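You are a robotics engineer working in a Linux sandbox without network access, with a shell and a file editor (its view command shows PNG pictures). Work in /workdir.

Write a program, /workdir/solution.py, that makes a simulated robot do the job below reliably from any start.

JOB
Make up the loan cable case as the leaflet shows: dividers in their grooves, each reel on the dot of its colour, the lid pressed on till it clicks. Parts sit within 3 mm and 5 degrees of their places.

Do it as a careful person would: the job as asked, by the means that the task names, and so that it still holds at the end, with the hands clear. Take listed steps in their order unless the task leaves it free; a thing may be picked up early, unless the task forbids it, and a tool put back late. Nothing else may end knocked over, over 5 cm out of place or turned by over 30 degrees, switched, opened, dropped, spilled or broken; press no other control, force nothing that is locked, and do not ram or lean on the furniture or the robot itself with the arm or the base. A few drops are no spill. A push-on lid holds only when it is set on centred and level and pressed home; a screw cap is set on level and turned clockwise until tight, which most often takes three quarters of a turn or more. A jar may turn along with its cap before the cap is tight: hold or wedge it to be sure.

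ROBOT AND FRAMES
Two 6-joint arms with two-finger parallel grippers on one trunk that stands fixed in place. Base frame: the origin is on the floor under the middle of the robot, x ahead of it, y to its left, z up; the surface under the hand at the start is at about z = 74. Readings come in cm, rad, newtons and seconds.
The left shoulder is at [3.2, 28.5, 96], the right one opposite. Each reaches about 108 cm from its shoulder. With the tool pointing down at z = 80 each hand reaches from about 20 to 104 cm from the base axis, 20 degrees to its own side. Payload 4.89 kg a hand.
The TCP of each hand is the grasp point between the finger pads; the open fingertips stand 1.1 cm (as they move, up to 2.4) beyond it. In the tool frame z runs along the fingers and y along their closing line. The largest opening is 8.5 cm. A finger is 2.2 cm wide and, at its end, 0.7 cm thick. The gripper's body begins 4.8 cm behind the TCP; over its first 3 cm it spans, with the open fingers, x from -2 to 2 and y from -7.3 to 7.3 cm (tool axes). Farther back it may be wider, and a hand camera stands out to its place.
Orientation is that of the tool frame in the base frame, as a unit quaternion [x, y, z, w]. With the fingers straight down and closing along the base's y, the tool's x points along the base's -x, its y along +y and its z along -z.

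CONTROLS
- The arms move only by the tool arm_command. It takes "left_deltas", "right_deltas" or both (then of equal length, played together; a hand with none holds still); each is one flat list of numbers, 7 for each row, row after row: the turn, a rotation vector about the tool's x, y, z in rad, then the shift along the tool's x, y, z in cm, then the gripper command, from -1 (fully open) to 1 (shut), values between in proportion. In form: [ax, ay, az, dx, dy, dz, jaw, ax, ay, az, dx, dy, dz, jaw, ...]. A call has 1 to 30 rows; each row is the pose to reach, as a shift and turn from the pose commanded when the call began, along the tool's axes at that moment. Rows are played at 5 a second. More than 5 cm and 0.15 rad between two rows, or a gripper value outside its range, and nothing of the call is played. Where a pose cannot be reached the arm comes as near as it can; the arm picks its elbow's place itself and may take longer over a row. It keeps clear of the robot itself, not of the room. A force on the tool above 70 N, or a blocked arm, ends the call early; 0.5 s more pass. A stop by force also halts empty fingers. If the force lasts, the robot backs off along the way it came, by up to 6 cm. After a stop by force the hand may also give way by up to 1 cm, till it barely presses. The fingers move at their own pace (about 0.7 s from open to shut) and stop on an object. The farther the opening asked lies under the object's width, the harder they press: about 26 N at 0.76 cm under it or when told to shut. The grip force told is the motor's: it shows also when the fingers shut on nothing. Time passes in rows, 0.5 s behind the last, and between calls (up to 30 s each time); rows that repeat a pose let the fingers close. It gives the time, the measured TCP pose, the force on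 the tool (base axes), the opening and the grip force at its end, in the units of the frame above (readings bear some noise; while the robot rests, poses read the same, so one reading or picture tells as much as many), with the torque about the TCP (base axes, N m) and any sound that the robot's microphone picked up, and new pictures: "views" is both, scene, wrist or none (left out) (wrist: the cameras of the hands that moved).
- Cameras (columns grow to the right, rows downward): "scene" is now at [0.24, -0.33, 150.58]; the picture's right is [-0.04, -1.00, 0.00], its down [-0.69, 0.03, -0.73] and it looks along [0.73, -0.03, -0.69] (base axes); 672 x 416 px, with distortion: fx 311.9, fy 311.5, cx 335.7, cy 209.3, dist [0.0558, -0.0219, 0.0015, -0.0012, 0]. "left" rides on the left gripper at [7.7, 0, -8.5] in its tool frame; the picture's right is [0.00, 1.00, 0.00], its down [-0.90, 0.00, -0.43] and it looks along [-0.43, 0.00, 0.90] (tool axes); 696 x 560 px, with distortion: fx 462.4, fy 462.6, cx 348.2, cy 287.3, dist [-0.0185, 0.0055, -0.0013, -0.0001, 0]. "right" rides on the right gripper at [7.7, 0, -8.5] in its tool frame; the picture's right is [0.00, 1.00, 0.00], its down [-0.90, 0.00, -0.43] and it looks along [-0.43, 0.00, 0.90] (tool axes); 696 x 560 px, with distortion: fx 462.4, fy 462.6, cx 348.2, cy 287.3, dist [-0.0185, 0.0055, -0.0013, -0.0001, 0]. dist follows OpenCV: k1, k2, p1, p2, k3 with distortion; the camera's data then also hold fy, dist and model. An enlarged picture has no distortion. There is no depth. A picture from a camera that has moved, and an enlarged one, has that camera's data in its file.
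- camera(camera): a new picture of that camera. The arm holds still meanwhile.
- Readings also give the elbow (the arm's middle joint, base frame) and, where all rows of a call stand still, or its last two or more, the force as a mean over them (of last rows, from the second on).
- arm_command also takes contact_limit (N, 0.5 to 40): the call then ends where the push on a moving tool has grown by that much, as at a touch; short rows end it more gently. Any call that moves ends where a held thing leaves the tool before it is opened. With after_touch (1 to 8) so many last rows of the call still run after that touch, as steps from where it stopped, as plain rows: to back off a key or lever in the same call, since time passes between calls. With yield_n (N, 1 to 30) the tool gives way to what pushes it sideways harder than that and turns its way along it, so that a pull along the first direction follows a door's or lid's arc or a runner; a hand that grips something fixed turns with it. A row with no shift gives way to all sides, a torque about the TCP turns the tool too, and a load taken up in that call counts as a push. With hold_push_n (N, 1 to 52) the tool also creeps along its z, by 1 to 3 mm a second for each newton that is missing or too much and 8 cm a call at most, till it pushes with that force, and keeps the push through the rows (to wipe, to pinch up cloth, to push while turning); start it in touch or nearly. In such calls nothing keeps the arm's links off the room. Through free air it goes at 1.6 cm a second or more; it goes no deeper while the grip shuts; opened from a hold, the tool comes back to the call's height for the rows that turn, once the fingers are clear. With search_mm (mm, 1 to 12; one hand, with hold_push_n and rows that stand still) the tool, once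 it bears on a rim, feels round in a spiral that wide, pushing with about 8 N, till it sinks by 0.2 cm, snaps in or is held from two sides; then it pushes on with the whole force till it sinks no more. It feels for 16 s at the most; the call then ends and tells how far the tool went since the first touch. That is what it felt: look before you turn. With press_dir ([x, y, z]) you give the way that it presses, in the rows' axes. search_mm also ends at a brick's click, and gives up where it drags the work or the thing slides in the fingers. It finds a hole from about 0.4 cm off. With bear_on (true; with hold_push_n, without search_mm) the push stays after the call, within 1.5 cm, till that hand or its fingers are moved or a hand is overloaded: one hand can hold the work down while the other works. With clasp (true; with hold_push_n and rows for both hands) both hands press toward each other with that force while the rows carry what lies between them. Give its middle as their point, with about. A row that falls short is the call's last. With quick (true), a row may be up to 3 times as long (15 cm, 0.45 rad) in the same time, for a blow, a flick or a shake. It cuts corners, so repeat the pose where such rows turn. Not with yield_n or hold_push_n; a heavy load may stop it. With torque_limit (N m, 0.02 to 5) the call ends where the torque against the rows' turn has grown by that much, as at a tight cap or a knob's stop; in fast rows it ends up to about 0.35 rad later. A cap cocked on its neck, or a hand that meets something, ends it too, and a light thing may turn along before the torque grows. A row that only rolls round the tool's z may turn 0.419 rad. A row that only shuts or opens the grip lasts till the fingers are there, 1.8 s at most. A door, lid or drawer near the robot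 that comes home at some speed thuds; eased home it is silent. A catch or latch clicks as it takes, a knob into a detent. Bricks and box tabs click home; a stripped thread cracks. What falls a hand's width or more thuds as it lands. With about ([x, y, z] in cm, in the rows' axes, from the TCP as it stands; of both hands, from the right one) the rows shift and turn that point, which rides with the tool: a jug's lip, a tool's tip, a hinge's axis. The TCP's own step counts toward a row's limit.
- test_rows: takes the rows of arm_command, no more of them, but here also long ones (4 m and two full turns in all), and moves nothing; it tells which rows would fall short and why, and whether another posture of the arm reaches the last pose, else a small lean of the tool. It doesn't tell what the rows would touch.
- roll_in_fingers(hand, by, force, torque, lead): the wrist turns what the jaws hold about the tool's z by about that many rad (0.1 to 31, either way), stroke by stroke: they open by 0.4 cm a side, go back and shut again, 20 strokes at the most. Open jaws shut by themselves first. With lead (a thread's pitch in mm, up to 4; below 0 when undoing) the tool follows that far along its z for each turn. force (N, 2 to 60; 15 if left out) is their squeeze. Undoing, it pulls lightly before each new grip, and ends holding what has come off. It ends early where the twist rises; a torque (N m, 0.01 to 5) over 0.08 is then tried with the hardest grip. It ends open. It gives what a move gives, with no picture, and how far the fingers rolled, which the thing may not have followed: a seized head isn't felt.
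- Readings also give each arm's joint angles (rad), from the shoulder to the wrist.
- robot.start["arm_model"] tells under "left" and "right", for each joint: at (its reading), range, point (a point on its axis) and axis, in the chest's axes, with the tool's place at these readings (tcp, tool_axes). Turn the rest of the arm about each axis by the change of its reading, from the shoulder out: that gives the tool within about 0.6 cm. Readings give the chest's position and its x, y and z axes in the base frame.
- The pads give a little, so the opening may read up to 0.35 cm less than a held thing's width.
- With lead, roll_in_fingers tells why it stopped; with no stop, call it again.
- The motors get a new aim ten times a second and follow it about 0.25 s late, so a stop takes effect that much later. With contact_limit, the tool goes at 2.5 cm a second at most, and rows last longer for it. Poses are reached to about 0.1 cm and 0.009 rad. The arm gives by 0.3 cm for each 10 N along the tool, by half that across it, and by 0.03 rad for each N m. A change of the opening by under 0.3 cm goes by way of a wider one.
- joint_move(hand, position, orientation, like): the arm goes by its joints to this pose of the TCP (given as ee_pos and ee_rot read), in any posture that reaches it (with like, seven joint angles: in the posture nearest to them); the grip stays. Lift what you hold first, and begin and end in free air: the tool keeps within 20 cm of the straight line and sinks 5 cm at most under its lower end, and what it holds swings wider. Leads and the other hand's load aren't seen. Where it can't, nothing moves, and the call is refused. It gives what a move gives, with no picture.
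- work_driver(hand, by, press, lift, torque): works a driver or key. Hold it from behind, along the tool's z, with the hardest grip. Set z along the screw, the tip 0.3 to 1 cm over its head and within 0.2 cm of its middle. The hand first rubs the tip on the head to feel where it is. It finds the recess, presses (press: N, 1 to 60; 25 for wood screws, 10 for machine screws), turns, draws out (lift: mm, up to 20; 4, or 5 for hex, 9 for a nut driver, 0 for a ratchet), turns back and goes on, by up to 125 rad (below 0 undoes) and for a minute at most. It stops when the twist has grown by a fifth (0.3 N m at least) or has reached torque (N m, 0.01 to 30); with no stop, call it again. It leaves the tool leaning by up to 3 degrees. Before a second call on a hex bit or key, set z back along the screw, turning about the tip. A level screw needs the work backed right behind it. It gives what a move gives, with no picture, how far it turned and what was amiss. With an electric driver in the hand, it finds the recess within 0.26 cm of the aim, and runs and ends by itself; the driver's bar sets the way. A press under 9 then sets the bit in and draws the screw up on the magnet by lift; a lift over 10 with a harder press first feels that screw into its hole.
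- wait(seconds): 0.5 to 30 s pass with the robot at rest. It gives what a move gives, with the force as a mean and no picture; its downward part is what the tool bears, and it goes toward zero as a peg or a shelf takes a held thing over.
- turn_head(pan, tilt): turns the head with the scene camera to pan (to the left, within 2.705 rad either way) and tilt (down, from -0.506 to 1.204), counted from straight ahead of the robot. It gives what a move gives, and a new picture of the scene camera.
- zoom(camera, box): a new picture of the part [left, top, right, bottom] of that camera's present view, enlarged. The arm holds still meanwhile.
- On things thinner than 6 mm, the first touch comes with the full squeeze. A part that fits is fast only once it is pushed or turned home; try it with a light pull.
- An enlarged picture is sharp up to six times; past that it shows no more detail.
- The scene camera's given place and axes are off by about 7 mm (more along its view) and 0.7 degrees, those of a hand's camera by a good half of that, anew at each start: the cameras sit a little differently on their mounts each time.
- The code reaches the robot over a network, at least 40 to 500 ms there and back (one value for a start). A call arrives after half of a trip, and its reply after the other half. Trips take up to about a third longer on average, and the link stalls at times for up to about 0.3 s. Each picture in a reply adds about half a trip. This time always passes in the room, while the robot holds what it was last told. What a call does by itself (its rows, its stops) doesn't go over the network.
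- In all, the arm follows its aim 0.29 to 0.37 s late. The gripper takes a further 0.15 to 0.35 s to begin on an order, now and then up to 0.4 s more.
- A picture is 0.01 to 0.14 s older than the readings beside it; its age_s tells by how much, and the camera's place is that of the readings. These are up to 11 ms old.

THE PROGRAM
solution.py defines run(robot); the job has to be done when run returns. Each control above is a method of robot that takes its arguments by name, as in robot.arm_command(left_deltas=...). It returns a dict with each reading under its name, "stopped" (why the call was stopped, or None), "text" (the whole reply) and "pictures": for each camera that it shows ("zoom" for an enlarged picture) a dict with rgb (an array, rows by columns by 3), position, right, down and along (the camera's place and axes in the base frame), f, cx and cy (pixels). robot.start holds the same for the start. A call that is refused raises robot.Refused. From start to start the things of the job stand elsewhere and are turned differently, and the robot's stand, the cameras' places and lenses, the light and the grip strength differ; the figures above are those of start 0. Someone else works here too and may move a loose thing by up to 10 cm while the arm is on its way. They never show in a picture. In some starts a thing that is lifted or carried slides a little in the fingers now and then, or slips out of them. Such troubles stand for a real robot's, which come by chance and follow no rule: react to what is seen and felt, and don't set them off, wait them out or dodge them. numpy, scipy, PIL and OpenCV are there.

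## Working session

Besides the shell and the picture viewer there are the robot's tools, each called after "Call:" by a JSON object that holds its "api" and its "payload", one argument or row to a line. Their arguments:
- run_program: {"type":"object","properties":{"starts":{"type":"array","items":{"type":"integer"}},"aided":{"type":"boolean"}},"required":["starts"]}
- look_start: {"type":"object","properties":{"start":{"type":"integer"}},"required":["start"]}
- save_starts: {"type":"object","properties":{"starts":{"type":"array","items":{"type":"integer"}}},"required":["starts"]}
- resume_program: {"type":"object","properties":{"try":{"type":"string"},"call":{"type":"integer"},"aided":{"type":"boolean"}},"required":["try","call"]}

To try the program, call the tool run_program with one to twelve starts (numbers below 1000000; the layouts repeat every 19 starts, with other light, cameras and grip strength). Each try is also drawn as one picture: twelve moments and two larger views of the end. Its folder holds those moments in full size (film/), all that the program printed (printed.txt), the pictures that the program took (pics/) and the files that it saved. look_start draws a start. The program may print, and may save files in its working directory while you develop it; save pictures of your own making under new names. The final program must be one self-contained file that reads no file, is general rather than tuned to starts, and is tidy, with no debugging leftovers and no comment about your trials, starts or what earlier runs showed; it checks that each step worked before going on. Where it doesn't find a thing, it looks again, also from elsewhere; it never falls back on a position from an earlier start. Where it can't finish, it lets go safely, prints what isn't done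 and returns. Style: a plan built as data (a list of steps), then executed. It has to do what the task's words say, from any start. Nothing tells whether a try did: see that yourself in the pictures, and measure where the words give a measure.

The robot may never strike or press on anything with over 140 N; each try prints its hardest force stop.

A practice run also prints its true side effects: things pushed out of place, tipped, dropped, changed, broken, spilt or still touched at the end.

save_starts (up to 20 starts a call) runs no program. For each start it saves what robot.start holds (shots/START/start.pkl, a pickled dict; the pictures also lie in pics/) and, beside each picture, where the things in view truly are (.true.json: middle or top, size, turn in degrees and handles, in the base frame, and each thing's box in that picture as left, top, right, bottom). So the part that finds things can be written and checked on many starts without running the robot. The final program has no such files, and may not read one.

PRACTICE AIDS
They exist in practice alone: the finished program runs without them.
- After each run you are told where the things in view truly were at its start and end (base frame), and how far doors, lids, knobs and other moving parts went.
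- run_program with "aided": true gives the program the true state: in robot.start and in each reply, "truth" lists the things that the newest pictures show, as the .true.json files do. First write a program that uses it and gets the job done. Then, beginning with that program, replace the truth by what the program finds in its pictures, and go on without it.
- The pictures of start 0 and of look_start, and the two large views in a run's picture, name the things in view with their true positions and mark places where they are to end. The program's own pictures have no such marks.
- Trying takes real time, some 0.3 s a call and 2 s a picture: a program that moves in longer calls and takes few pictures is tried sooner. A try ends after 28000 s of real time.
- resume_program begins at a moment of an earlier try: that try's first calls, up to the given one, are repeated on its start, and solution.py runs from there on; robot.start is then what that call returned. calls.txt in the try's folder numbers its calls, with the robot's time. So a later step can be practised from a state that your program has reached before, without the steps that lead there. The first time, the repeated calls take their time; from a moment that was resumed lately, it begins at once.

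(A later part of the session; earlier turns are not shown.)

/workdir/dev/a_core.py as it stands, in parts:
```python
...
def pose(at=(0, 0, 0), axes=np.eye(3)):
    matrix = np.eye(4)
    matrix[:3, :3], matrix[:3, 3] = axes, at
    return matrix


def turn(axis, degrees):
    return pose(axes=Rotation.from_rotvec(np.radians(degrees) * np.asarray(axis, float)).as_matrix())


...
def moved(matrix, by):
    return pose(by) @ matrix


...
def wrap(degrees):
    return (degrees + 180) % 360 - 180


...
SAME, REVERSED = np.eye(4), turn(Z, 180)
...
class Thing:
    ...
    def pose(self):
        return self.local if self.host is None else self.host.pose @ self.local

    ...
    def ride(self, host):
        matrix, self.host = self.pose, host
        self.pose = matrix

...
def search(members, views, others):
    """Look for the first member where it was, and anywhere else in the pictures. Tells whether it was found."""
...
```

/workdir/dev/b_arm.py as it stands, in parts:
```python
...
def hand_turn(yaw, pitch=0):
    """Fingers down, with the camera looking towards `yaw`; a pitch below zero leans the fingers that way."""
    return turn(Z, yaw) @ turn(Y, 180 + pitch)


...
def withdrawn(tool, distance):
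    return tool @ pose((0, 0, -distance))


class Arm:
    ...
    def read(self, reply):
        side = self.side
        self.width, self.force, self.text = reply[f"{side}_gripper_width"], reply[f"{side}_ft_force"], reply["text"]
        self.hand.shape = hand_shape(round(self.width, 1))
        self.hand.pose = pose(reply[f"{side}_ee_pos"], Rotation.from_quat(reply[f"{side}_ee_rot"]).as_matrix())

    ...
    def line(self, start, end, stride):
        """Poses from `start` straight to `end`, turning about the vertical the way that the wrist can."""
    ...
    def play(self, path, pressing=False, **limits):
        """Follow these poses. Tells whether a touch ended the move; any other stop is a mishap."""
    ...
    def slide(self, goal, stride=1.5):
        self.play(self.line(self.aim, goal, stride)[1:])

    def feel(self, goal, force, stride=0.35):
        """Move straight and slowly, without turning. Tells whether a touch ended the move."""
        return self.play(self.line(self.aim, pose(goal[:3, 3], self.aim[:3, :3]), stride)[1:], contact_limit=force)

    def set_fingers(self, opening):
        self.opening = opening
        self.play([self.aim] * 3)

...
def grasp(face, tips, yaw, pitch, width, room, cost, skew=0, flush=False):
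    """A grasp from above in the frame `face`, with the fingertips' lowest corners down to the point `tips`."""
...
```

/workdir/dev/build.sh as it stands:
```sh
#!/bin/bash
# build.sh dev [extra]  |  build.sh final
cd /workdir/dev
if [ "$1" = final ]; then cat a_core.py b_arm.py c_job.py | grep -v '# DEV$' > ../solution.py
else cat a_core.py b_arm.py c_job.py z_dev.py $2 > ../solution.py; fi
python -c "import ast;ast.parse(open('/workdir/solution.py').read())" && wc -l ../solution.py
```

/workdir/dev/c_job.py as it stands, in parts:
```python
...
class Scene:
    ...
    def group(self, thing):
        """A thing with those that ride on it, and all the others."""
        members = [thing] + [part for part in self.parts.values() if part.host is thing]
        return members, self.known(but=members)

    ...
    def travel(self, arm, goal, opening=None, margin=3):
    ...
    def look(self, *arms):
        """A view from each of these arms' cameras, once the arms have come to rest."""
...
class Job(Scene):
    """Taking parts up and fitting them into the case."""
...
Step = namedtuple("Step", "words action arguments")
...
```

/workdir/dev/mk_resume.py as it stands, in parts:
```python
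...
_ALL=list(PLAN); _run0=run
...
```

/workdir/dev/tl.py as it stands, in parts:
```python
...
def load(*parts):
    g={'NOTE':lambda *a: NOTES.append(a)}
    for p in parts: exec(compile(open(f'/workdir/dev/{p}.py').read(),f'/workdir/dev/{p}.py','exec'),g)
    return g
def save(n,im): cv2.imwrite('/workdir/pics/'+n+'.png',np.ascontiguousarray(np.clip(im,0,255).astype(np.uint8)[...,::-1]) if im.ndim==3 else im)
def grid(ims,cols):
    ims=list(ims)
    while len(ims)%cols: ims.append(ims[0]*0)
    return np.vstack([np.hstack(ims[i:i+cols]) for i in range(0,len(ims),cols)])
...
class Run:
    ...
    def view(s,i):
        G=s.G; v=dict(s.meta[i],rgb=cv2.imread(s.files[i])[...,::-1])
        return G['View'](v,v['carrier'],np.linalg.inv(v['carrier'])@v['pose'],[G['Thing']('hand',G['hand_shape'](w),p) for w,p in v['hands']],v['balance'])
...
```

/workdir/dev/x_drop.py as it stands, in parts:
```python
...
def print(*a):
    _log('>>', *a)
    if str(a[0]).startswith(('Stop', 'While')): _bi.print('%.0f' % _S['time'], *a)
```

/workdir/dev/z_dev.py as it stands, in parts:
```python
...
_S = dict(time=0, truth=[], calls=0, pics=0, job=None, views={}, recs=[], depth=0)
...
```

```bash
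cd /workdir/dev && grep -A8 "  pick" ../runs/018_start33/out.txt | grep -v "^--" | awk '$1<470 || $1>680' | cut -c1-210; grep "LOCATE" ../runs/018_start33/out.txt | cut -c1-120
```

```text
 401.9   pick green reel right (np.float64(16.50967189392935), array([-0.02, -0.53, -0.  ])) [ 2.89 -2.89  0.75] (1.55, 3.05, 7.0, False)
 408.4     play#7 r 14  [80.35 -8.38 84.77] yaw 17 [ -1. -30.] e [-0.04  0.15  0.11] 0.4 w 3.07 F [0.2, -0.9, 0.1]  
 409.7   measure#16 green reel sup 0.26 n 28 share 0.91 bal 4.6 [84.33 -6.45 77.28] err [ 0.03 -0.05 -0.02] yaw 176.4 tilt 89.1/90
 409.7 >> Trying again: the green reel is no longer where it was.
 415.9     play#11 r 15  [84.6  -6.36 88.66] yaw 73 [-0. -1.] e [ 0.16 -0.19 -0.06] 0.4 w 8.54 F [-0.4, -0.1, 0.4]  
 421.8     play#14 r 17  [84.7  -6.65 88.61] yaw -25 [-0. -0.] e [-0.    0.   -0.11] 0.3 w 8.54 F [0.2, -0.3, 0.2]  
 423.0   measure#17 green reel sup 0.63 n 127 share 0.87 bal 15.5 [84.33 -6.38 77.33] err [0.03 0.02 0.03] yaw 156.4 tilt 86.9/90
 423.0   measure#18 green reel sup 0.62 n 127 share 0.87 bal 15.2 [84.34 -6.42 77.32] err [ 0.04 -0.02  0.02] yaw 168.3 tilt 88.0/90
 423.0   measure#19 green reel sup 0.65 n 129 share 0.86 bal 15.3 [84.34 -6.4  77.25] err [ 0.04 -0.   -0.05] yaw 151.6 tilt 86.7/90
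 423.0   pick green reel right (np.float64(15.857234723353091), array([-0.06, -0.15, -0.  ])) [ 3.95 -1.06  0.75] (1.55, 3.05, 7.0, False)
 429.1     play#17 r 10  [83.42 -7.82 85.68] yaw 16 [-3. -9.] e [-0.02  0.09 -0.01] 0.4 w 3.02 F [0.2, 0.5, -0.5]  
 430.4   measure#33 green reel sup 0.38 n 34 share 0.88 bal 5.2 [84.32 -6.36 77.25] err [ 0.02  0.04 -0.05] yaw 153.0 tilt 86.8/90
 430.4 >> Trying again: the green reel is no longer where it was.
 436.2     play#21 r 12  [84.38 -6.19 88.84] yaw 70 [-0. -1.] e [-0.04 -0.01  0.12] 0.4 w 8.45 F [-0.3, 0.0, -0.1]  
 442.1     play#24 r 17  [84.79 -6.68 88.65] yaw -26 [-0.  0.] e [ 0.01 -0.07 -0.06] 0.2 w 8.45 F [0.3, 0.0, 0.5]  
 443.3   measure#34 green reel sup 0.64 n 130 share 0.87 bal 15.1 [84.34 -6.38 77.3 ] err [ 0.04  0.02 -0.  ] yaw 152.3 tilt 87.2/90
 443.3   measure#35 green reel sup 0.63 n 126 share 0.88 bal 15.1 [84.37 -6.43 77.28] err [ 0.07 -0.03 -0.02] yaw 162.9 tilt 88.6/90
 443.3   measure#36 green reel sup 0.65 n 133 share 0.88 bal 15.1 [84.37 -6.4  77.21] err [ 0.07  0.   -0.09] yaw 143.3 tilt 86.7/90
 443.3   pick green reel right (np.float64(-72.60301086987133), array([ 0.09, -0.11,  0.  ])) [0.51 0.   0.94] (5.76, 7.16, 7.6, False)
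 449.2     play#27 r 10  [84.77 -6.31 82.22] yaw -73 [ 5. -6.] e [-0.02 -0.01  0.06] 0.4 w 7.21 F [-0.5, 0.3, 0.1]  
 450.5   measure#50 green reel sup 0.85 n 155 share 0.85 bal 11.6 [84.39 -6.41 77.33] err [ 0.09 -0.01  0.03] yaw 143.2 tilt 86.4/90
 452.1     play#30 r 2  [84.71 -6.57 80.33] yaw -73 [ 5. -6.] e [-0.01  0.01  0.05] 0.3 w 7.21 F [0.9, 0.2, -0.1]  
 454.7     play#31 r 8 {'contact_limit': 3} [84.58 -6.77 78.01] yaw -73 [ 5. -6.] e [-0.01  0.14  0.2 ] 0.3 w 7.21 F [0.0, -0.5, 0.6] stopped in row 8 (right hand): the force on the tool changed by as much as  
 455.7     play#32 r 1  [84.64 -6.76 78.22] yaw -73 [ 5. -6.] e [0.03 0.1  0.05] 0.3 w 7.21 F [-0.2, 0.2, 0.2]  
 462.0     play#33 r 3  [84.65 -6.74 78.27] yaw -73 [ 5. -6.] e [0.04 0.12 0.1 ] 0.3 w 6.96 F [0.1, 0.4, 3.0]  
 463.5     play#34 r 3  [84.62 -6.75 78.2 ] yaw -73 [ 5. -6.] e [0.01 0.11 0.03] 0.3 w 7.19 F [0.9, 0.1, -0.6]  
 464.9     play#35 r 3  [84.91 -6.33 82.11] yaw -73 [ 5. -6.] e [ 0.1   0.01 -0.02] 0.3 w 7.19 F [-0.1, -0.7, -0.5]  
 683.9     play#140 r 13  [ 57.81 -37.83  98.08] yaw -0 [-0. -0.] e [-0.19  0.17  0.08] 0.4 w 8.55 F [-0.3, -0.2, 0.1]  
 688.5     play#141 l 17  [84.59 -4.19 82.45] yaw -72 [  7. -27.] e [0.17 0.03 0.06] 0.2 w 7.25 F [-0.1, -1.1, -0.1]  
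 689.8   measure#200 green reel sup 0.72 n 133 share 0.87 bal 11.8 [84.47 -6.32 77.39] err [ 0.07 -0.02  0.09] yaw 152.5 tilt 86.7/90
 691.4     play#144 l 2  [84.34 -5.12 80.67] yaw -71 [  7. -27.] e [-0.16  0.02 -0.08] 0.4 w 7.25 F [0.6, 0.4, 0.0]  
 693.8     play#145 l 8 {'contact_limit': 3} [84.51 -6.06 79.03] yaw -71 [  6. -27.] e [-0.08  0.23  0.5 ] 0.6 w 7.25 F [0.2, -1.1, -0.6] stopped in row 8 (left hand): the force on the tool changed by as much a
 695.2     play#146 l 3  [84.51 -6.04 79.06] yaw -71 [  6. -27.] e [-0.06 -0.    0.04] 0.6 w 7.25 F [0.1, 0.0, 0.7]  
 696.7     play#147 l 3  [84.29 -4.18 82.56] yaw -71 [  6. -27.] e [-0.14  0.02 -0.01] 0.6 w 7.25 F [-0.8, 0.4, 0.1]  
 696.7 >> Trying again: the fingers missed the green reel.
 712.6   pick green reel right (np.float64(16.347920475718766), array([0.21, 0.08, 0.  ])) [ 4.08 -0.    0.75] (1.55, 3.05, 10.75, False)
 718.4     play#156 r 10  [84.75 -5.67 85.55] yaw 16 [12.  5.] e [ 0.04 -0.07 -0.06] 0.2 w 3.09 F [0.0, 0.1, -0.5]  
 719.7   measure#212 green reel sup 0.59 n 72 share 0.88 bal 7.3 [84.26 -6.34 77.25] err [ 0.06 -0.04 -0.05] yaw 145.4 tilt 87.1/90
 721.3     play#159 r 2  [84.7  -5.95 83.76] yaw 17 [12.  4.] e [0.04 0.03 0.09] 0.4 w 3.09 F [0.0, -0.8, 0.9]  
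 723.8     play#160 r 8 {'contact_limit': 3} [84.63 -6.6  81.34] yaw 17 [12.  4.] e [-0.   -0.06  0.11] 0.4 w 3.09 F [1.1, 0.2, 0.5]  
 725.6     play#161 r 3  [84.63 -6.6  81.34] yaw 17 [12.  4.] e [-0.   -0.06  0.11] 0.3 w 1.84 F [0.7, 0.8, 0.3]  
 727.3     play#162 r 4  [84.57 -6.77 85.87] yaw 17 [12.  4.] e [-0.06 -0.23  0.04] 0.3 w 1.84 F [0.1, -0.8, -0.8]  
 728.5   measure#213 case sup 0.95 n 462 share 0.81 bal 55.9 [86.2  -0.07 75.8 ] err [0.   0.03 0.  ] yaw -0.3 tilt 0.0/0
 731.8     play#165 r 10  [ 75.63 -13.87  84.97] yaw 16 [-38.  -0.] e [0.11 0.09 0.29] 0.3 w 1.84 F [0.5, -0.1, -1.0]  
 750.5   pick green reel right (np.float64(18.338371997671835), array([ 0.  , -0.14,  0.  ])) [ 0.02 -0.09  4.36] (1.6, 3.2, 1.0, False)
 755.6     play#175 r 10  [ 73.94 -11.2   82.83] yaw 18 [ 0. -8.] e [ 0.07 -0.1   0.01] 0.6 w 3.3 F [-0.6, 0.2, 0.1]  
 756.9   measure#222 green reel sup 0.99 n 183 share 0.97 bal 13.6 [ 74.54 -10.88  75.45] err [-0.06  0.12  0.05] yaw 0.3 tilt 0.1/0
 758.5     play#178 r 2  [ 74.12 -11.08  80.94] yaw 18 [-0. -8.] e [ 0.   -0.06  0.1 ] 0.3 w 3.3 F [-0.6, -0.3, -0.8]  
 760.9     play#179 r 8 {'contact_limit': 3} [ 74.47 -10.94  78.49] yaw 18 [-0. -8.] e [ 0.02 -0.03  0.12] 0.3 w 3.3 F [0.3, 0.0, 0.8]  
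 762.8     play#180 r 3  [ 74.47 -10.94  78.48] yaw 18 [-0. -8.] e [ 0.02 -0.03  0.11] 0.3 w 1.56 F [0.2, 0.0, 0.4]  
 764.5     play#181 r 4  [ 74.37 -10.8   82.99] yaw 18 [-0. -8.] e [-0.08  0.11  0.02] 0.3 w 1.56 F [0.0, -0.2, 0.5]  
 767.3     play#182 r 10  [88.99  0.95 83.47] yaw 26 [-0. -8.] e [-0.34  0.16  0.09] 0.3 w 1.56 F [-0.3, 0.1, -0.1]  
 771.6     play#183 l 17  [84.18 13.11 96.82] yaw -68 [  0. -28.] e [-0.06 -0.15  0.2 ] 0.1 w 8.5 F [-0.3, -0.6, 0.0]  
 401.9   LOCATE green reel True err [ 0.04 -0.08 -0.01] yaw 176.1 tilt 89.1/90
 423.0   LOCATE green reel True err [ 0.04 -0.   -0.05] yaw 151.6 tilt 86.7/90
 443.3   LOCATE green reel True err [ 0.06  0.02 -0.08] yaw 143.7 tilt 86.3/90
 478.8   LOCATE green reel True err [-0.    0.   -0.04] yaw 164.2 tilt 86.6/90
 502.7   LOCATE green reel True err [-0.02  0.01  0.05] yaw 130.1 tilt 87.3/90
 522.1   LOCATE green reel True err [-0.06  0.    0.03] yaw 170.9 tilt 87.3/90
 543.0   LOCATE green reel True err [-0.01  0.04  0.01] yaw 152.0 tilt 86.7/90
 572.8   LOCATE green reel True err [0.09 0.01 0.03] yaw 133.9 tilt 86.9/90
 593.4   LOCATE green reel True err [0.03 0.01 0.04] yaw 162.9 tilt 87.3/90
 612.8   LOCATE green reel True err [ 0.05 -0.07 -0.04] yaw 176.1 tilt 88.6/90
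 636.4   LOCATE green reel True err [ 0.07  0.05 -0.01] yaw 117.4 tilt 86.2/90
 656.3   LOCATE green reel True err [ 0.08  0.   -0.16] yaw 153.0 tilt 86.5/90
 677.9   LOCATE green reel True err [ 0.05 -0.02 -0.04] yaw 153.6 tilt 86.8/90
 712.6   LOCATE green reel True err [ 0.07 -0.08 -0.06] yaw 143.9 tilt 86.9/90
 750.5   LOCATE green reel True err [-0.05  0.12  0.05] yaw 0.3 tilt 0.0/0
```

```bash
cd /workdir/dev && cat > flush.py <<'EOF'
import glob,re,sys
for d in sorted(glob.glob('/workdir/runs/'+sys.argv[1])):
    try: L=open(d+'/out.txt').read().split('\n')
    except: continue
    for i,l in enumerate(L):
        if '  pick' in l and '(2.6,' in l:
            lean=re.search(r'array\(\[([^]]*)\]',l).group(1); x=re.search(r'\)\) (\[[^]]*\])',l).group(1)
            out=[]; on=False
            for m in L[i+1:i+16]:
                if 'contact_limit' in m: on=True
                if on and 'play#' in m:
                    z=re.search(r'\[ *[\d.]+ +-?[\d.]+ +([\d.]+) *\] yaw',m); w=re.search(r' w ([\d.]+) F \[[^,]*,[^,]*, ([^]]*)\]',m)
                    out.append('%s%s z%s w%s F%s'%(m.split()[3],'T'*('stopped' in m),z.group(1),w.group(1),w.group(2)))
                    if m.split()[3]=='3' : break
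            print(d.split('/')[-1],l.split()[0],'flush' if 'True)' in l else 'deep ',lean.replace(' ',''),x,' | '.join(out))
EOF
python flush.py '01*'
```

```text
011_start5 203.5 flush -0.12,-0.05,0. [-0.   -2.24  0.  ] 9T z77.27 w3.59 F0.5 | 1 z77.35 w3.59 F0.3 | 3 z77.38 w0.0 F0.4
011_start5 238.6 flush -0.09,-0.05,-0. [-0.   -2.24  0.  ] 9T z77.15 w3.54 F-0.6 | 1 z77.24 w3.54 F-0.3 | 3 z77.4 w0.0 F2.3
011_start5 272.2 flush -0.1,-0.05,0. [-0.   -2.24  0.  ] 9T z77.2 w3.68 F0.6 | 1 z77.29 w3.63 F-0.3 | 3 z77.35 w0.01 F2.3
011_start5 306.1 flush -0.09,-0.05,-0. [-0.   -2.24  0.  ] 9T z77.16 w3.67 F1.0 | 1 z77.27 w3.67 F0.8 | 3 z77.33 w0.0 F2.0
011_start5 340.7 flush -0.1,-0.05,-0. [-0.   -2.24  0.  ] 9T z77.22 w3.57 F0.6 | 1 z77.31 w3.57 F0.3 | 3 z77.36 w0.0 F0.9
011_start5 375.5 flush -0.11,-0.05,-0. [-0.   -2.24  0.  ] 9T z77.21 w3.6 F-0.5 | 1 z77.3 w3.6 F-0.3 | 3 z77.35 w0.0 F0.7
011_start5 409.5 flush -0.09,-0.05,-0. [-0.   -2.24  0.  ] 9T z77.01 w3.67 F-0.2 | 1 z77.12 w3.67 F0.1 | 3 z77.2 w0.01 F1.8
011_start5 443.4 flush -0.14,-0.05,-0. [-0.   -2.24  0.  ] 9T z77.02 w3.65 F1.2 | 1 z77.03 w3.65 F0.4 | 3 z77.86 w0.81 F14.1
015_start24 217.9 flush -0.07,-0.,0. [-0.    2.24 -0.  ] 9 z78.19 w3.58 F0.5 | 3 z78.28 w2.62 F1.9
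015_start24 303.6 flush 0.01,-0.01,0. [-0.   -2.24  0.  ] 9T z76.32 w3.63 F0.0 | 1 z76.43 w3.63 F-0.5 | 3 z76.43 w2.6 F0.8
016_start31 143.9 flush 0.56,-0.23,-0. [-1.1  -2.24  0.  ] 9T z78.09 w3.63 F0.1 | 1 z78.1 w3.63 F0.4 | 3 z78.47 w0.31 F5.6
016_start31 183.7 deep  -0.1,-0.21,-0. [-0.    1.54 -0.  ] 8T z79.84 w3.62 F0.3 | 3 z79.84 w3.62 F-0.2
016_start31 216.3 deep  0.11,0.21,-0. [-0.    1.54 -0.  ] 8T z79.76 w3.65 F0.7 | 3 z79.77 w3.65 F-0.2
016_start31 247.3 deep  0.06,0.21,-0. [-0.   -1.54  0.  ] 8T z79.9 w3.67 F0.5 | 3 z79.91 w3.67 F0.6
016_start31 278.7 deep  -0.1,-0.21,-0. [ 2.2   1.54 -0.  ] 8T z79.83 w3.64 F0.8 | 3 z79.84 w3.64 F-0.4
016_start31 313.1 deep  0.05,-0.21,0. [ 1.1  -1.54  0.  ] 8T z80.16 w3.6 F-0.1 | 3 z80.16 w3.6 F0.5
016_start31 345.9 deep  0.,0.21,0. [ 2.2  -1.54  0.  ] 8T z80.05 w3.6 F0.8 | 3 z80.06 w3.65 F0.7
016_start31 377.4 deep  -0.06,-0.21,-0. [-2.2   1.54 -0.  ] 8T z79.89 w3.63 F0.4 | 3 z79.9 w3.63 F0.5
016_start31 409.9 deep  0.09,0.21,-0. [-2.2   1.54 -0.  ] 8T z79.78 w3.61 F-0.3 | 3 z79.78 w3.61 F-0.6
016_start31 441.4 deep  0.07,0.21,0. [ 2.2   1.54 -0.  ] 8T z79.91 w3.59 F0.7 | 3 z79.91 w3.59 F0.6
016_start31 472.8 deep  -0.1,-0.21,0. [ 4.4   1.54 -0.  ] 8T z79.81 w3.69 F1.5 | 3 z79.82 w3.69 F-0.3
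016_start34 205.7 flush 0.09,-0.01,-0. [-0.   -2.24  0.  ] 9T z76.49 w3.57 F0.9 | 1 z76.57 w3.57 F0.1 | 3 z76.65 w0.01 F2.3
016_start34 238.6 flush 0.15,-0.,0. [-0.    2.24 -0.  ] 9T z76.62 w3.58 F-0.2 | 1 z76.69 w3.58 F1.0 | 3 z76.7 w0.01 F-1.2
016_start35 149.2 deep  -0.06,0.19,0. [-0.   -1.54  0.  ] 8 z78.05 w3.55 F0.4 | 3 z78.06 w2.58 F-0.1
016_start35 291.5 deep  0.04,0.15,-0. [-0.    1.54 -0.  ] 8 z76.63 w3.64 F0.0 | 3 z76.63 w2.6 F-0.1
016_start36 239.3 deep  0.03,0.08,0. [ 1.1  -1.54  0.  ] 8 z78.89 w3.61 F0.2 | 3 z78.9 w2.6 F0.5
016_start37 245.1 flush 0.15,0.09,0. [-0.    2.24 -0.  ] 9T z79.6 w3.66 F0.6 | 1 z79.72 w3.62 F0.1 | 3 z79.74 w0.01 F1.2
016_start37 279.2 deep  -0.04,0.09,-0. [ 1.1  -1.54  0.  ] 8 z79.06 w3.66 F0.6 | 3 z78.97 w2.59 F1.1
016_start37 438.3 deep  -0.08,0.39,0. [ 3.3  -1.54  0.  ] 8 z79.91 w3.65 F0.7 | 3 z79.89 w2.59 F-0.5
016_start38 232.2 flush 0.19,0.1,-0. [ 4.57 -2.45  0.  ] 9 z80.61 w3.6 F-0.1 | 3 z80.61 w2.58 F-0.3
016_start39 149.1 deep  0.01,0.18,0. [-0.   -1.54  0.  ] 8 z77.93 w3.63 F0.1 | 3 z77.94 w2.59 F0.8
016_start39 286.8 deep  0.03,0.1,-0. [ 2.2  -1.54  0.  ] 8 z78.97 w3.58 F0.3 | 3 z78.98 w2.6 F0.5
016_start40 138.7 flush 0.11,-0.,0. [-0.    2.24 -0.  ] 9T z76.52 w3.64 F0.0 | 1 z76.64 w3.64 F0.4 | 3 z76.65 w0.0 F-0.5
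016_start40 170.8 flush -0.,-0.,0. [-2.2   2.24 -0.  ] 9 z76.29 w3.63 F0.8 | 3 z76.38 w2.61 F3.1
016_start42 215.8 flush -0.17,0.1,0. [ 1.27 -2.45  0.  ] 
016_start42 233.6 flush -0.18,0.1,-0. [ 1.27 -2.45  0.  ] 
016_start42 251.8 flush -0.18,0.1,0. [ 1.27 -2.45  0.  ] 
016_start42 269.7 flush -0.18,0.1,0. [ 1.27 -2.45  0.  ] 9 z79.52 w3.58 F1.9 | 3 z79.57 w2.63 F4.3
017_start40 419.4 flush 0.,-0.,0. [-0.   -2.24  0.  ] 9T z76.3 w3.6 F0.4 | 1 z76.3 w3.6 F-0.1 | 3 z76.69 w0.01 F7.3
017_start40 455.8 flush 0.,-0.,0. [ 2.2  -2.24  0.  ] 9T z76.3 w3.61 F0.2 | 1 z76.41 w3.61 F0.1 | 3 z76.66 w0.0 F8.3
017_start40 490.8 flush 0.,-0.,0. [-4.4   2.24 -0.  ] 9T z76.9 w3.6 F0.9 | 1 z76.99 w3.6 F-0.5 | 3 z77. w0.01 F-0.2
017_start40 527.9 flush -0.,-0.,0. [ 4.4  -2.24  0.  ] 9T z76.87 w3.66 F1.3 | 1 z76.98 w3.66 F-0.3 | 3 z76.98 w0.01 F0.4
017_start40 564.2 flush -0.,-0.,0. [-4.4   2.24 -0.  ] 9T z76.89 w3.64 F0.0 | 1 z76.89 w3.64 F0.2 | 3 z76.89 w0.0 F-1.0
017_start40 602.2 flush -0.,0.26,0. [-4.57  2.45 -0.  ] 9 z76.51 w3.56 F-0.2 | 3 z76.59 w2.55 F5.4
```

```bash
cd /workdir/dev && grep -v "measure#" ../runs/017_start40/out.txt | awk '$1>485 && $1<512' | cut -c1-200; grep "LOCATE second" ../runs/017_start40/out.txt | cut -c1-100;  grep "measure#.*second" ../runs/017_start40/out.txt | awk '{print $1,$14,$15,$16,$17}' | uniq -w 5 | head -14; python - <<'EOF'
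from tl import *
G=load('a_core'); R=Run(G,'017_start40')
ims=[]
for i in (6,10,14,18,22,26):
    v=R.view(i); ims.append(np.clip(v.rgb*110/v.balance,0,255)[100:,50:650])
save('d',grid(ims,3))
EOF
```

```text
 485.1     play#55 l 15  [64.56 31.66 88.1 ] yaw 35 [-0.  2.] e [-0.03 -0.07 -0.03] 0.1 w 8.47 F [-0.8, 0.2, -0.1]  
 489.6     play#58 l 13  [58.26 32.58 86.82] yaw -9 [ -0. -25.] e [-0.05  0.06  0.14] 0.3 w 8.47 F [-0.5, -0.1, 0.5]  
 490.8   SEARCH#114 second short divider True [11, 12, 13]
 490.8   LOCATE second short divider True err [ 0.   -0.02  0.05] yaw 0.1 tilt 90.0/90
 490.8   pick second short divider left (np.float64(77.11188568879186), array([ 0., -0.,  0.])) [-4.4   2.24 -0.  ] (2.6, 3.6, np.float64(7.1000000000000005), True)
 498.8     play#61 l 19  [67.02 35.23 80.82] yaw 77 [0. 0.] e [ 0.04 -0.04 -0.07] 0.3 w 3.6 F [-0.5, 0.6, -0.5]  
 501.3     play#64 l 2  [67.05 35.32 78.95] yaw 77 [-0. -0.] e [ 0.04  0.05 -0.07] 0.3 w 3.6 F [0.2, 0.0, 0.3]  
 503.6     play#65 l 9 {'contact_limit': 3} [67.07 35.29 76.9 ] yaw 77 [-0. -0.] e [0.06 0.02 0.73] 0.3 w 3.6 F [0.1, -0.9, 0.9] stopped in row 9 (left hand): the force on the tool changed by as much 
 504.4     play#66 l 1  [67.08 35.3  76.99] yaw 77 [-0. -0.] e [0.07 0.03 0.01] 0.3 w 3.6 F [-0.4, 0.0, -0.5]  
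 506.3     play#67 l 3  [67.08 35.3  77.  ] yaw 77 [-0. -0.] e [0.07 0.03 0.02] 0.3 w 0.01 F [0.2, -1.1, -0.2]  
 508.3     play#68 l 3  [67.08 35.3  77.  ] yaw 77 [-0. -0.] e [0.07 0.03 0.02] 0.3 w 3.6 F [0.0, 0.7, -0.3]  
 509.6     play#69 l 3  [66.98 35.19 80.93] yaw 77 [-0. -0.] e [-0.02 -0.08 -0.05] 0.3 w 3.6 F [-0.4, -0.1, 0.3]  
 509.6 >> Trying again: the fingers missed the second short divider.
 396.1   LOCATE second short divider True err [-0.06  0.01  0.2 ] yaw -0.6 tilt 95.6/90
 419.4   LOCATE second short divider True err [ 0.04 -0.01  0.05] yaw -0.6 tilt 90.0/90
 455.8   LOCATE second short divider True err [0.   0.03 0.05] yaw -0.0 tilt 90.0/90
 490.8   LOCATE second short divider True err [ 0.   -0.02  0.05] yaw 0.1 tilt 90.0/90
 527.9   LOCATE second short divider True err [ 0.01 -0.01  0.05] yaw 0.1 tilt 90.0/90
 564.2   LOCATE second short divider True err [ 0.02 -0.02  0.05] yaw 0.1 tilt 90.0/90
 602.2   LOCATE second short divider True err [ 0.02 -0.03  0.05] yaw 0.1 tilt 90.0/90
396.1 [66.24 29.81 74.3 ]
419.4 [81.01 25.37 74.3 ]
428.8 [64.13 31.68 74.27] err
455.8 [64.34 31.64 74.44] err
464.0 [64.41 31.6 74.28] err
490.8 [66.01 30.98 74.25] err
499.9 [66.03 30.98 74.27] err
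527.9 [65.93 31.02 74.51] err
537.1 [66.02 31.01 74.26] err
564.2 [65.94 31. 74.5 ]
574.7 [66.04 30.99 74.28] err
602.2 [66.01 30.98 74.24] err
613.7 [66.05 31.03 74.28] err
635.5 [74.03 -0.07 83. ]
```

View /workdir/pics/d.png

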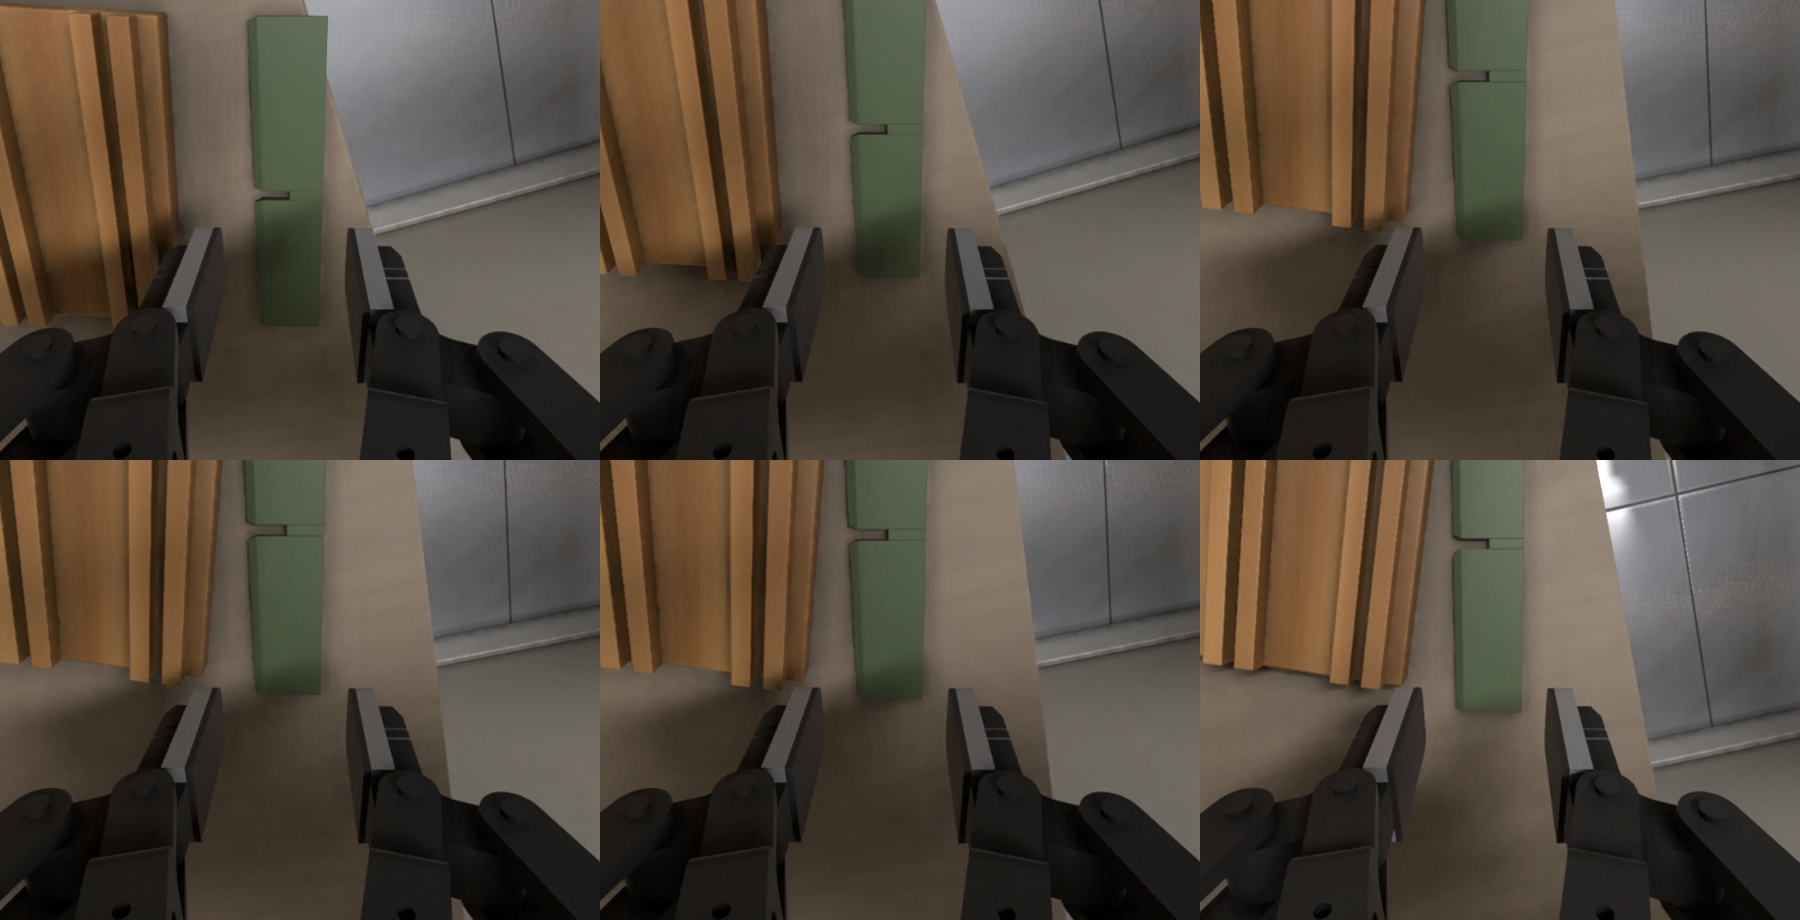

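```bash
cd /workdir/dev && cat > x_flush.py <<'EOF'

def _test(job):
    import random
    rng = random.Random(1); arm = job.arms[0]; part = job.parts['second short divider']; part.ride(None)
    def where():
        job.look(arm)
        t = min((t for t in _S['truth'] if t['name'] == 'short divider'), key=lambda t: t['centre'][2])
        return np.array(t['centre']), t['yaw'], t['tilt']
    spot = np.array([69, 43, 74.15])
    for n in range(30):
        c, yaw, tilt = where()
        yaw = wrap(2 * (yaw - 70)) / 2 + 70
        if norm(c - spot) > 3:
            tool = moved(hand_turn(0), (*c[:2], 74.3 + 2.4)); job.travel(arm, moved(tool, 2 * Z), 0); arm.feel(moved(tool, -0.6 * Z), 2)
            for d in ([2.2, 7, 0], (spot - c - [2.2, 7, 0]) * (1, 1, 0)) if n == 0 else ((spot - c) * (1, 1, 0),):
                arm.play(arm.line(arm.aim, moved(arm.aim, d), 0.6)[1:], pressing=True, hold_push_n=5); arm.aim = arm.hand.pose
            arm.slide(moved(arm.aim, 5 * Z)); c, yaw, tilt = where(); yaw = wrap(2 * (yaw - 70)) / 2 + 70
        v = n % 6; pitch = 15 * (v in (4, 5))
        g = grasp(SAME, (rng.uniform(-3, 3), rng.uniform(-.15, .15), 0.05), 0, pitch, 2.6, 1.0, 0, flush=True)
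        tool = moved(turn(Z, yaw), (*c[:2], 74)) @ g.tool
        job.travel(arm, withdrawn(tool, 2.5), 3.6)
        touched = arm.feel(withdrawn(tool, -0.35), 3); z0 = arm.hand.pose[2, 3]
        if v in (0, 4):
            if touched: arm.slide(withdrawn(arm.aim, 0.08))
            arm.set_fingers(0)
        elif v == 1: arm.set_fingers(2.25)
        else:
            arm.opening = 0 if v == 3 else 2.25
            arm.play([arm.aim] * 6, pressing=True, hold_push_n=5); arm.aim = arm.hand.pose
        w1, z1, f = arm.width, arm.hand.pose[2, 3], arm.force[2]
        arm.slide(moved(arm.aim, 1.5 * Z)); w2 = arm.width; arm.set_fingers(0); w3 = arm.width
        c2 = where()
        _bi.print('v%d touch %d z %.2f -> %.2f F %.1f w %.2f %.2f %.2f' % (v, touched, z0, z1, f, w1, w2, w3), c2[0][2], c2[2])
        arm.slide(moved(arm.aim, -1.3 * Z)); arm.set_fingers(3.6); arm.slide(moved(arm.aim, 5 * Z))
_ALL[3] = Step('test', _test, ())
Job.perform = lambda self, step: step.action(self)
EOF
python mk_resume.py 017_start40:22:3 2>&1 | tail -1; grep -n "play#2[0-3] " ../runs/017_start40/out.txt | cut -c1-60; sed -n '233,240p' ../runs/017_start40/calls.txt | cut -c1-60;  head -2 ../runs/017_start40/calls.txt
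```

```text
IndexError: list index out of range
15: 418.2     play#20 l 12  [59.26 30.75 87.85] yaw -8 [ -0.
54: 427.6     play#23 l 18  [64.06 31.51 80.92] yaw 72 [-0. 
233 415.1 s wait
234 415.2 s camera
235 418.2 s arm_command
236 419.4 s wait
237 419.5 s camera
238 427.6 s arm_command
239 428.8 s wait
240 428.8 s camera
1 2.1 s arm_command
2 4.3 s arm_command
```

```bash
cd /workdir/dev && python mk_resume.py 016_start40:215:3 && cat x_resume.py x_flush.py > /tmp/x.py && ./build.sh dev /tmp/x.py
```

```text
1756 ../solution.py
```

Call:
{"api": "resume_program", "payload": {
  "try": "017_start40",
  "call": 229,
  "aided": true
}}

```text
start 40: the program ran to its end; ended at 439 s after 15 calls; force stops 0; side effects: none; picture: runs/019_start40/film.png
truly, at the start (base frame, cm): loan cable case middle [82.2, -0.8, 75.8], turned -81.0 degrees; yellow cable reel middle [69.6, -33.6, 75.4], turned -163.0 degrees; green cable reel middle [81.6, -20.3, 75.4], turned -53.0 degrees; white cable reel middle [70.3, -20.7, 75.4], turned 47.0 degrees; blue cable reel middle [102.2, -28.3, 75.4], turned 140.0 degrees; orange cable reel middle [90.8, -23.8, 75.4], turned -107.0 degrees; red cable reel middle [87.4, -32.7, 75.4], turned -12.0 degrees; long divider middle [77.7, 26.0, 76.5], turned -112.0 degrees; short divider middle [69.4, 29.3, 76.5], turned -112.0 degrees; short divider middle [73.5, 27.6, 76.5], turned -112.0 degrees; clear case lid middle [91.1, 25.1, 75.3], turned -92.0 degrees; divider stand middle [73.5, 27.6, 75.0], turned -112.0 degrees
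truly, at the end (base frame, cm): loan cable case middle [82.1, -0.9, 75.8], turned -81.0 degrees; yellow cable reel middle [69.6, -33.6, 75.4], turned -163.0 degrees; green cable reel middle [81.6, -20.3, 75.4], turned -53.0 degrees; white cable reel middle [70.3, -20.7, 75.4], turned 47.0 degrees; blue cable reel middle [102.2, -28.3, 75.4], turned 140.0 degrees; orange cable reel middle [90.8, -23.8, 75.4], turned -107.0 degrees; red cable reel middle [87.4, -32.7, 75.4], turned -12.0 degrees; long divider middle [82.1, -0.9, 75.7], turned -81.0 degrees; short divider middle [69.3, 40.8, 74.1], turned -104.0 degrees; short divider middle [82.6, -4.2, 75.7], turned 9.0 degrees; clear case lid middle [91.1, 25.1, 75.3], turned -92.0 degrees; divider stand middle [73.6, 27.6, 75.0], turned -111.0 degrees
435 Stopping: the left arm stopped short: stopped in row 2 (left hand): the held thing left the tool; the commanded pose is now the measured one.
439 Not done: test.
END t=439 calls=15 pics=2 cpu=0
```

```bash
cd /workdir/dev && cut -c1-220 ../runs/019_start40/out.txt | grep play | tail -7; python - <<'EOF'
s=open('x_flush.py').read()
s=s.replace("    spot = np.array","""    play = arm.play
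    def safe(*a, **k):
        try: return play(*a, **k)
        except Mishap as m: _bi.print('   !', str(m)[28:90])
    arm.play = safe
    spot = np.array""")
open('x_flush.py','w').write(s)
EOF
cat x_resume.py x_flush.py > /tmp/x.py && ./build.sh dev /tmp/x.py
```

```text
 431.2     play#11 l 8 {'contact_limit': 3} [68.2  38.86 76.31] yaw 74 [-0. -0.] e [0.   0.04 0.27] 0.0 w 3.59 F [0.5, 1.6, 1.3] stopped in row 8 (left hand): the force on the tool changed by as much as w 
 432.0     play#12 l 1  [68.1  38.84 76.3 ] yaw 74 [-0. -0.] e [-0.1   0.02 -0.09] 0.0 w 3.59 F [0.7, -0.5, -1.0]  
 433.9     play#13 l 3  [68.12 38.84 76.66] yaw 74 [-0. -0.] e [-0.08  0.02  0.27] 0.2 w 0.01 F [-0.5, -0.1, 9.0]  
 435.1     play#14 l 2  [68.13 38.93 77.41] yaw 74 [-0. -0.] e [-0.07  0.11 -0.48] 0.0 w 0.01 F [0.2, 0.5, 0.3] stopped in row 2 (left hand): the held thing left the tool; the commanded p 
    self.play(self.line(self.aim, goal, stride)[1:])
  File "solution.py", line 934, in play
 438.7     play#15 l 15  [57.81 37.95 97.91] yaw -0 [-0. -0.] e [-0.19 -0.05 -0.09] 0.3 w 8.48 F [0.2, 0.1, -0.1]  
1761 ../solution.py
```

Call:
{"api": "resume_program", "payload": {
  "try": "017_start40",
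  "call": 229,
  "aided": true
}}

```text
start 40: the program ran to its end; ended at 982 s after 413 calls; force stops 0; side effects: none; picture: runs/020_start40/film.png
truly, at the start (base frame, cm): loan cable case middle [82.2, -0.8, 75.8], turned -81.0 degrees; yellow cable reel middle [69.6, -33.6, 75.4], turned -163.0 degrees; green cable reel middle [81.6, -20.3, 75.4], turned -53.0 degrees; white cable reel middle [70.3, -20.7, 75.4], turned 47.0 degrees; blue cable reel middle [102.2, -28.3, 75.4], turned 140.0 degrees; orange cable reel middle [90.8, -23.8, 75.4], turned -107.0 degrees; red cable reel middle [87.4, -32.7, 75.4], turned -12.0 degrees; long divider middle [77.7, 26.0, 76.5], turned -112.0 degrees; short divider middle [69.4, 29.3, 76.5], turned -112.0 degrees; short divider middle [73.5, 27.6, 76.5], turned -112.0 degrees; clear case lid middle [91.1, 25.1, 75.3], turned -92.0 degrees; divider stand middle [73.5, 27.6, 75.0], turned -112.0 degrees
truly, at the end (base frame, cm): loan cable case middle [82.1, -0.9, 75.8], turned -81.0 degrees; yellow cable reel middle [69.6, -33.6, 75.4], turned -163.0 degrees; green cable reel middle [81.6, -20.3, 75.4], turned -53.0 degrees; white cable reel middle [70.3, -20.7, 75.4], turned 47.0 degrees; blue cable reel middle [102.2, -28.3, 75.4], turned 140.0 degrees; orange cable reel middle [90.8, -23.8, 75.4], turned -107.0 degrees; red cable reel middle [87.4, -32.7, 75.4], turned -12.0 degrees; long divider middle [82.1, -0.9, 75.7], turned -81.0 degrees; short divider middle [69.9, 42.9, 74.1], turned -140.0 degrees; short divider middle [82.6, -4.2, 75.7], turned 9.0 degrees; clear case lid middle [91.1, 25.1, 75.3], turned -92.0 degrees; divider stand middle [73.8, 27.5, 75.0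], turned -113.0 degrees
d thing left the tool; th
v0 touch 1 z 76.29 -> 76.68 F 6.2 w 0.00 0.00 0.00 74.1 90
   ! stopped in row 3 (left hand): the held thing left the tool; th
v1 touch 1 z 76.30 -> 76.64 F 1.3 w 2.24 2.24 0.02 74.1 90
   ! stopped in row 2 (left hand): the held thing left the tool; th
v2 touch 1 z 76.30 -> 76.55 F 5.5 w 2.33 2.18 0.00 74.1 90
   ! stopped in row 2 (left hand): the held thing left the tool; th
v3 touch 1 z 76.30 -> 76.67 F 4.5 w 0.00 0.00 0.00 74.1 90
v4 touch 1 z 76.50 -> 76.61 F -0.3 w 2.61 2.61 2.61 75.6 89
v5 touch 1 z 76.49 -> 76.59 F 4.2 w 2.60 2.60 2.60 75.5 90
v0 touch 1 z 76.31 -> 76.40 F -1.0 w 0.00 0.00 0.00 74.1 90
   ! stopped in row 2 (left hand): the held thing left the tool; th
v1 touch 1 z 76.31 -> 76.53 F 5.4 w 2.36 2.15 0.01 74.1 90
   ! stopped in row 6 (left hand): the held thing left the tool; th
v2 touch 1 z 76.31 -> 76.70 F 1.7 w 2.23 2.23 0.00 74.1 90
   ! stopped in row 2 (left hand): the held thing left the tool; th
v3 touch 1 z 76.29 -> 76.66 F 4.8 w 0.02 0.02 0.02 74.1 90
v4 touch 1 z 76.49 -> 76.62 F -0.2 w 2.61 2.61 2.61 75.6 90
v5 touch 1 z 76.49 -> 76.60 F 5.4 w 2.59 2.59 2.59 75.4 90
   ! stopped in row 2 (left hand): the held thing left the tool; th
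v0 touch 1 z 76.29 -> 76.66 F 7.8 w 0.01 0.01 0.01 74.1 90
   ! stopped in row 3 (left hand): the held thing left the tool; th
   ! stopped in row 2 (left hand): the held thing left the tool; th
v1 touch 1 z 76.29 -> 76.46 F 5.0 w 2.49 2.21 0.00 74.1 90
   ! stopped in row 6 (left hand): the held thing left the tool; th
v2 touch 1 z 76.32 -> 76.69 F 0.2 w 2.25 2.25 0.03 74.1 90
   ! stopped in row 2 (left hand): the held thing left the tool; th
v3 touch 1 z 76.29 -> 76.69 F 4.9 w 0.02 0.02 0.02 74.1 90
v4 touch 1 z 76.53 -> 76.61 F 0.8 w 2.61 2.61 2.61 75.6 90
v5 touch 1 z 76.49 -> 76.58 F 4.5 w 2.61 2.61 2.61 75.3 90
   ! stopped in row 2 (left hand): the held thing left the tool; th
v0 touch 1 z 76.31 -> 76.65 F 8.0 w 0.00 0.00 0.00 74.1 90
   ! stopped in row 2 (left hand): the held thing left the tool; th
v1 touch 1 z 76.29 -> 76.58 F 8.9 w 2.27 2.25 0.00 74.1 90
   ! stopped in row 2 (left hand): the held thing left the tool; th
v2 touch 1 z 76.29 -> 76.61 F 5.3 w 2.20 2.21 0.02 74.1 90
   ! stopped in row 2 (left hand): the held thing left the tool; th
v3 touch 1 z 76.30 -> 76.68 F 4.7 w 0.00 0.00 0.00 74.1 90
v4 touch 1 z 76.50 -> 76.61 F -0.5 w 2.60 2.60 2.60 75.6 90
v5 touch 1 z 76.50 -> 76.60 F 5.2 w 2.59 2.59 2.59 75.3 90
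END t=982 calls=413 pics=67 cpu=2
```

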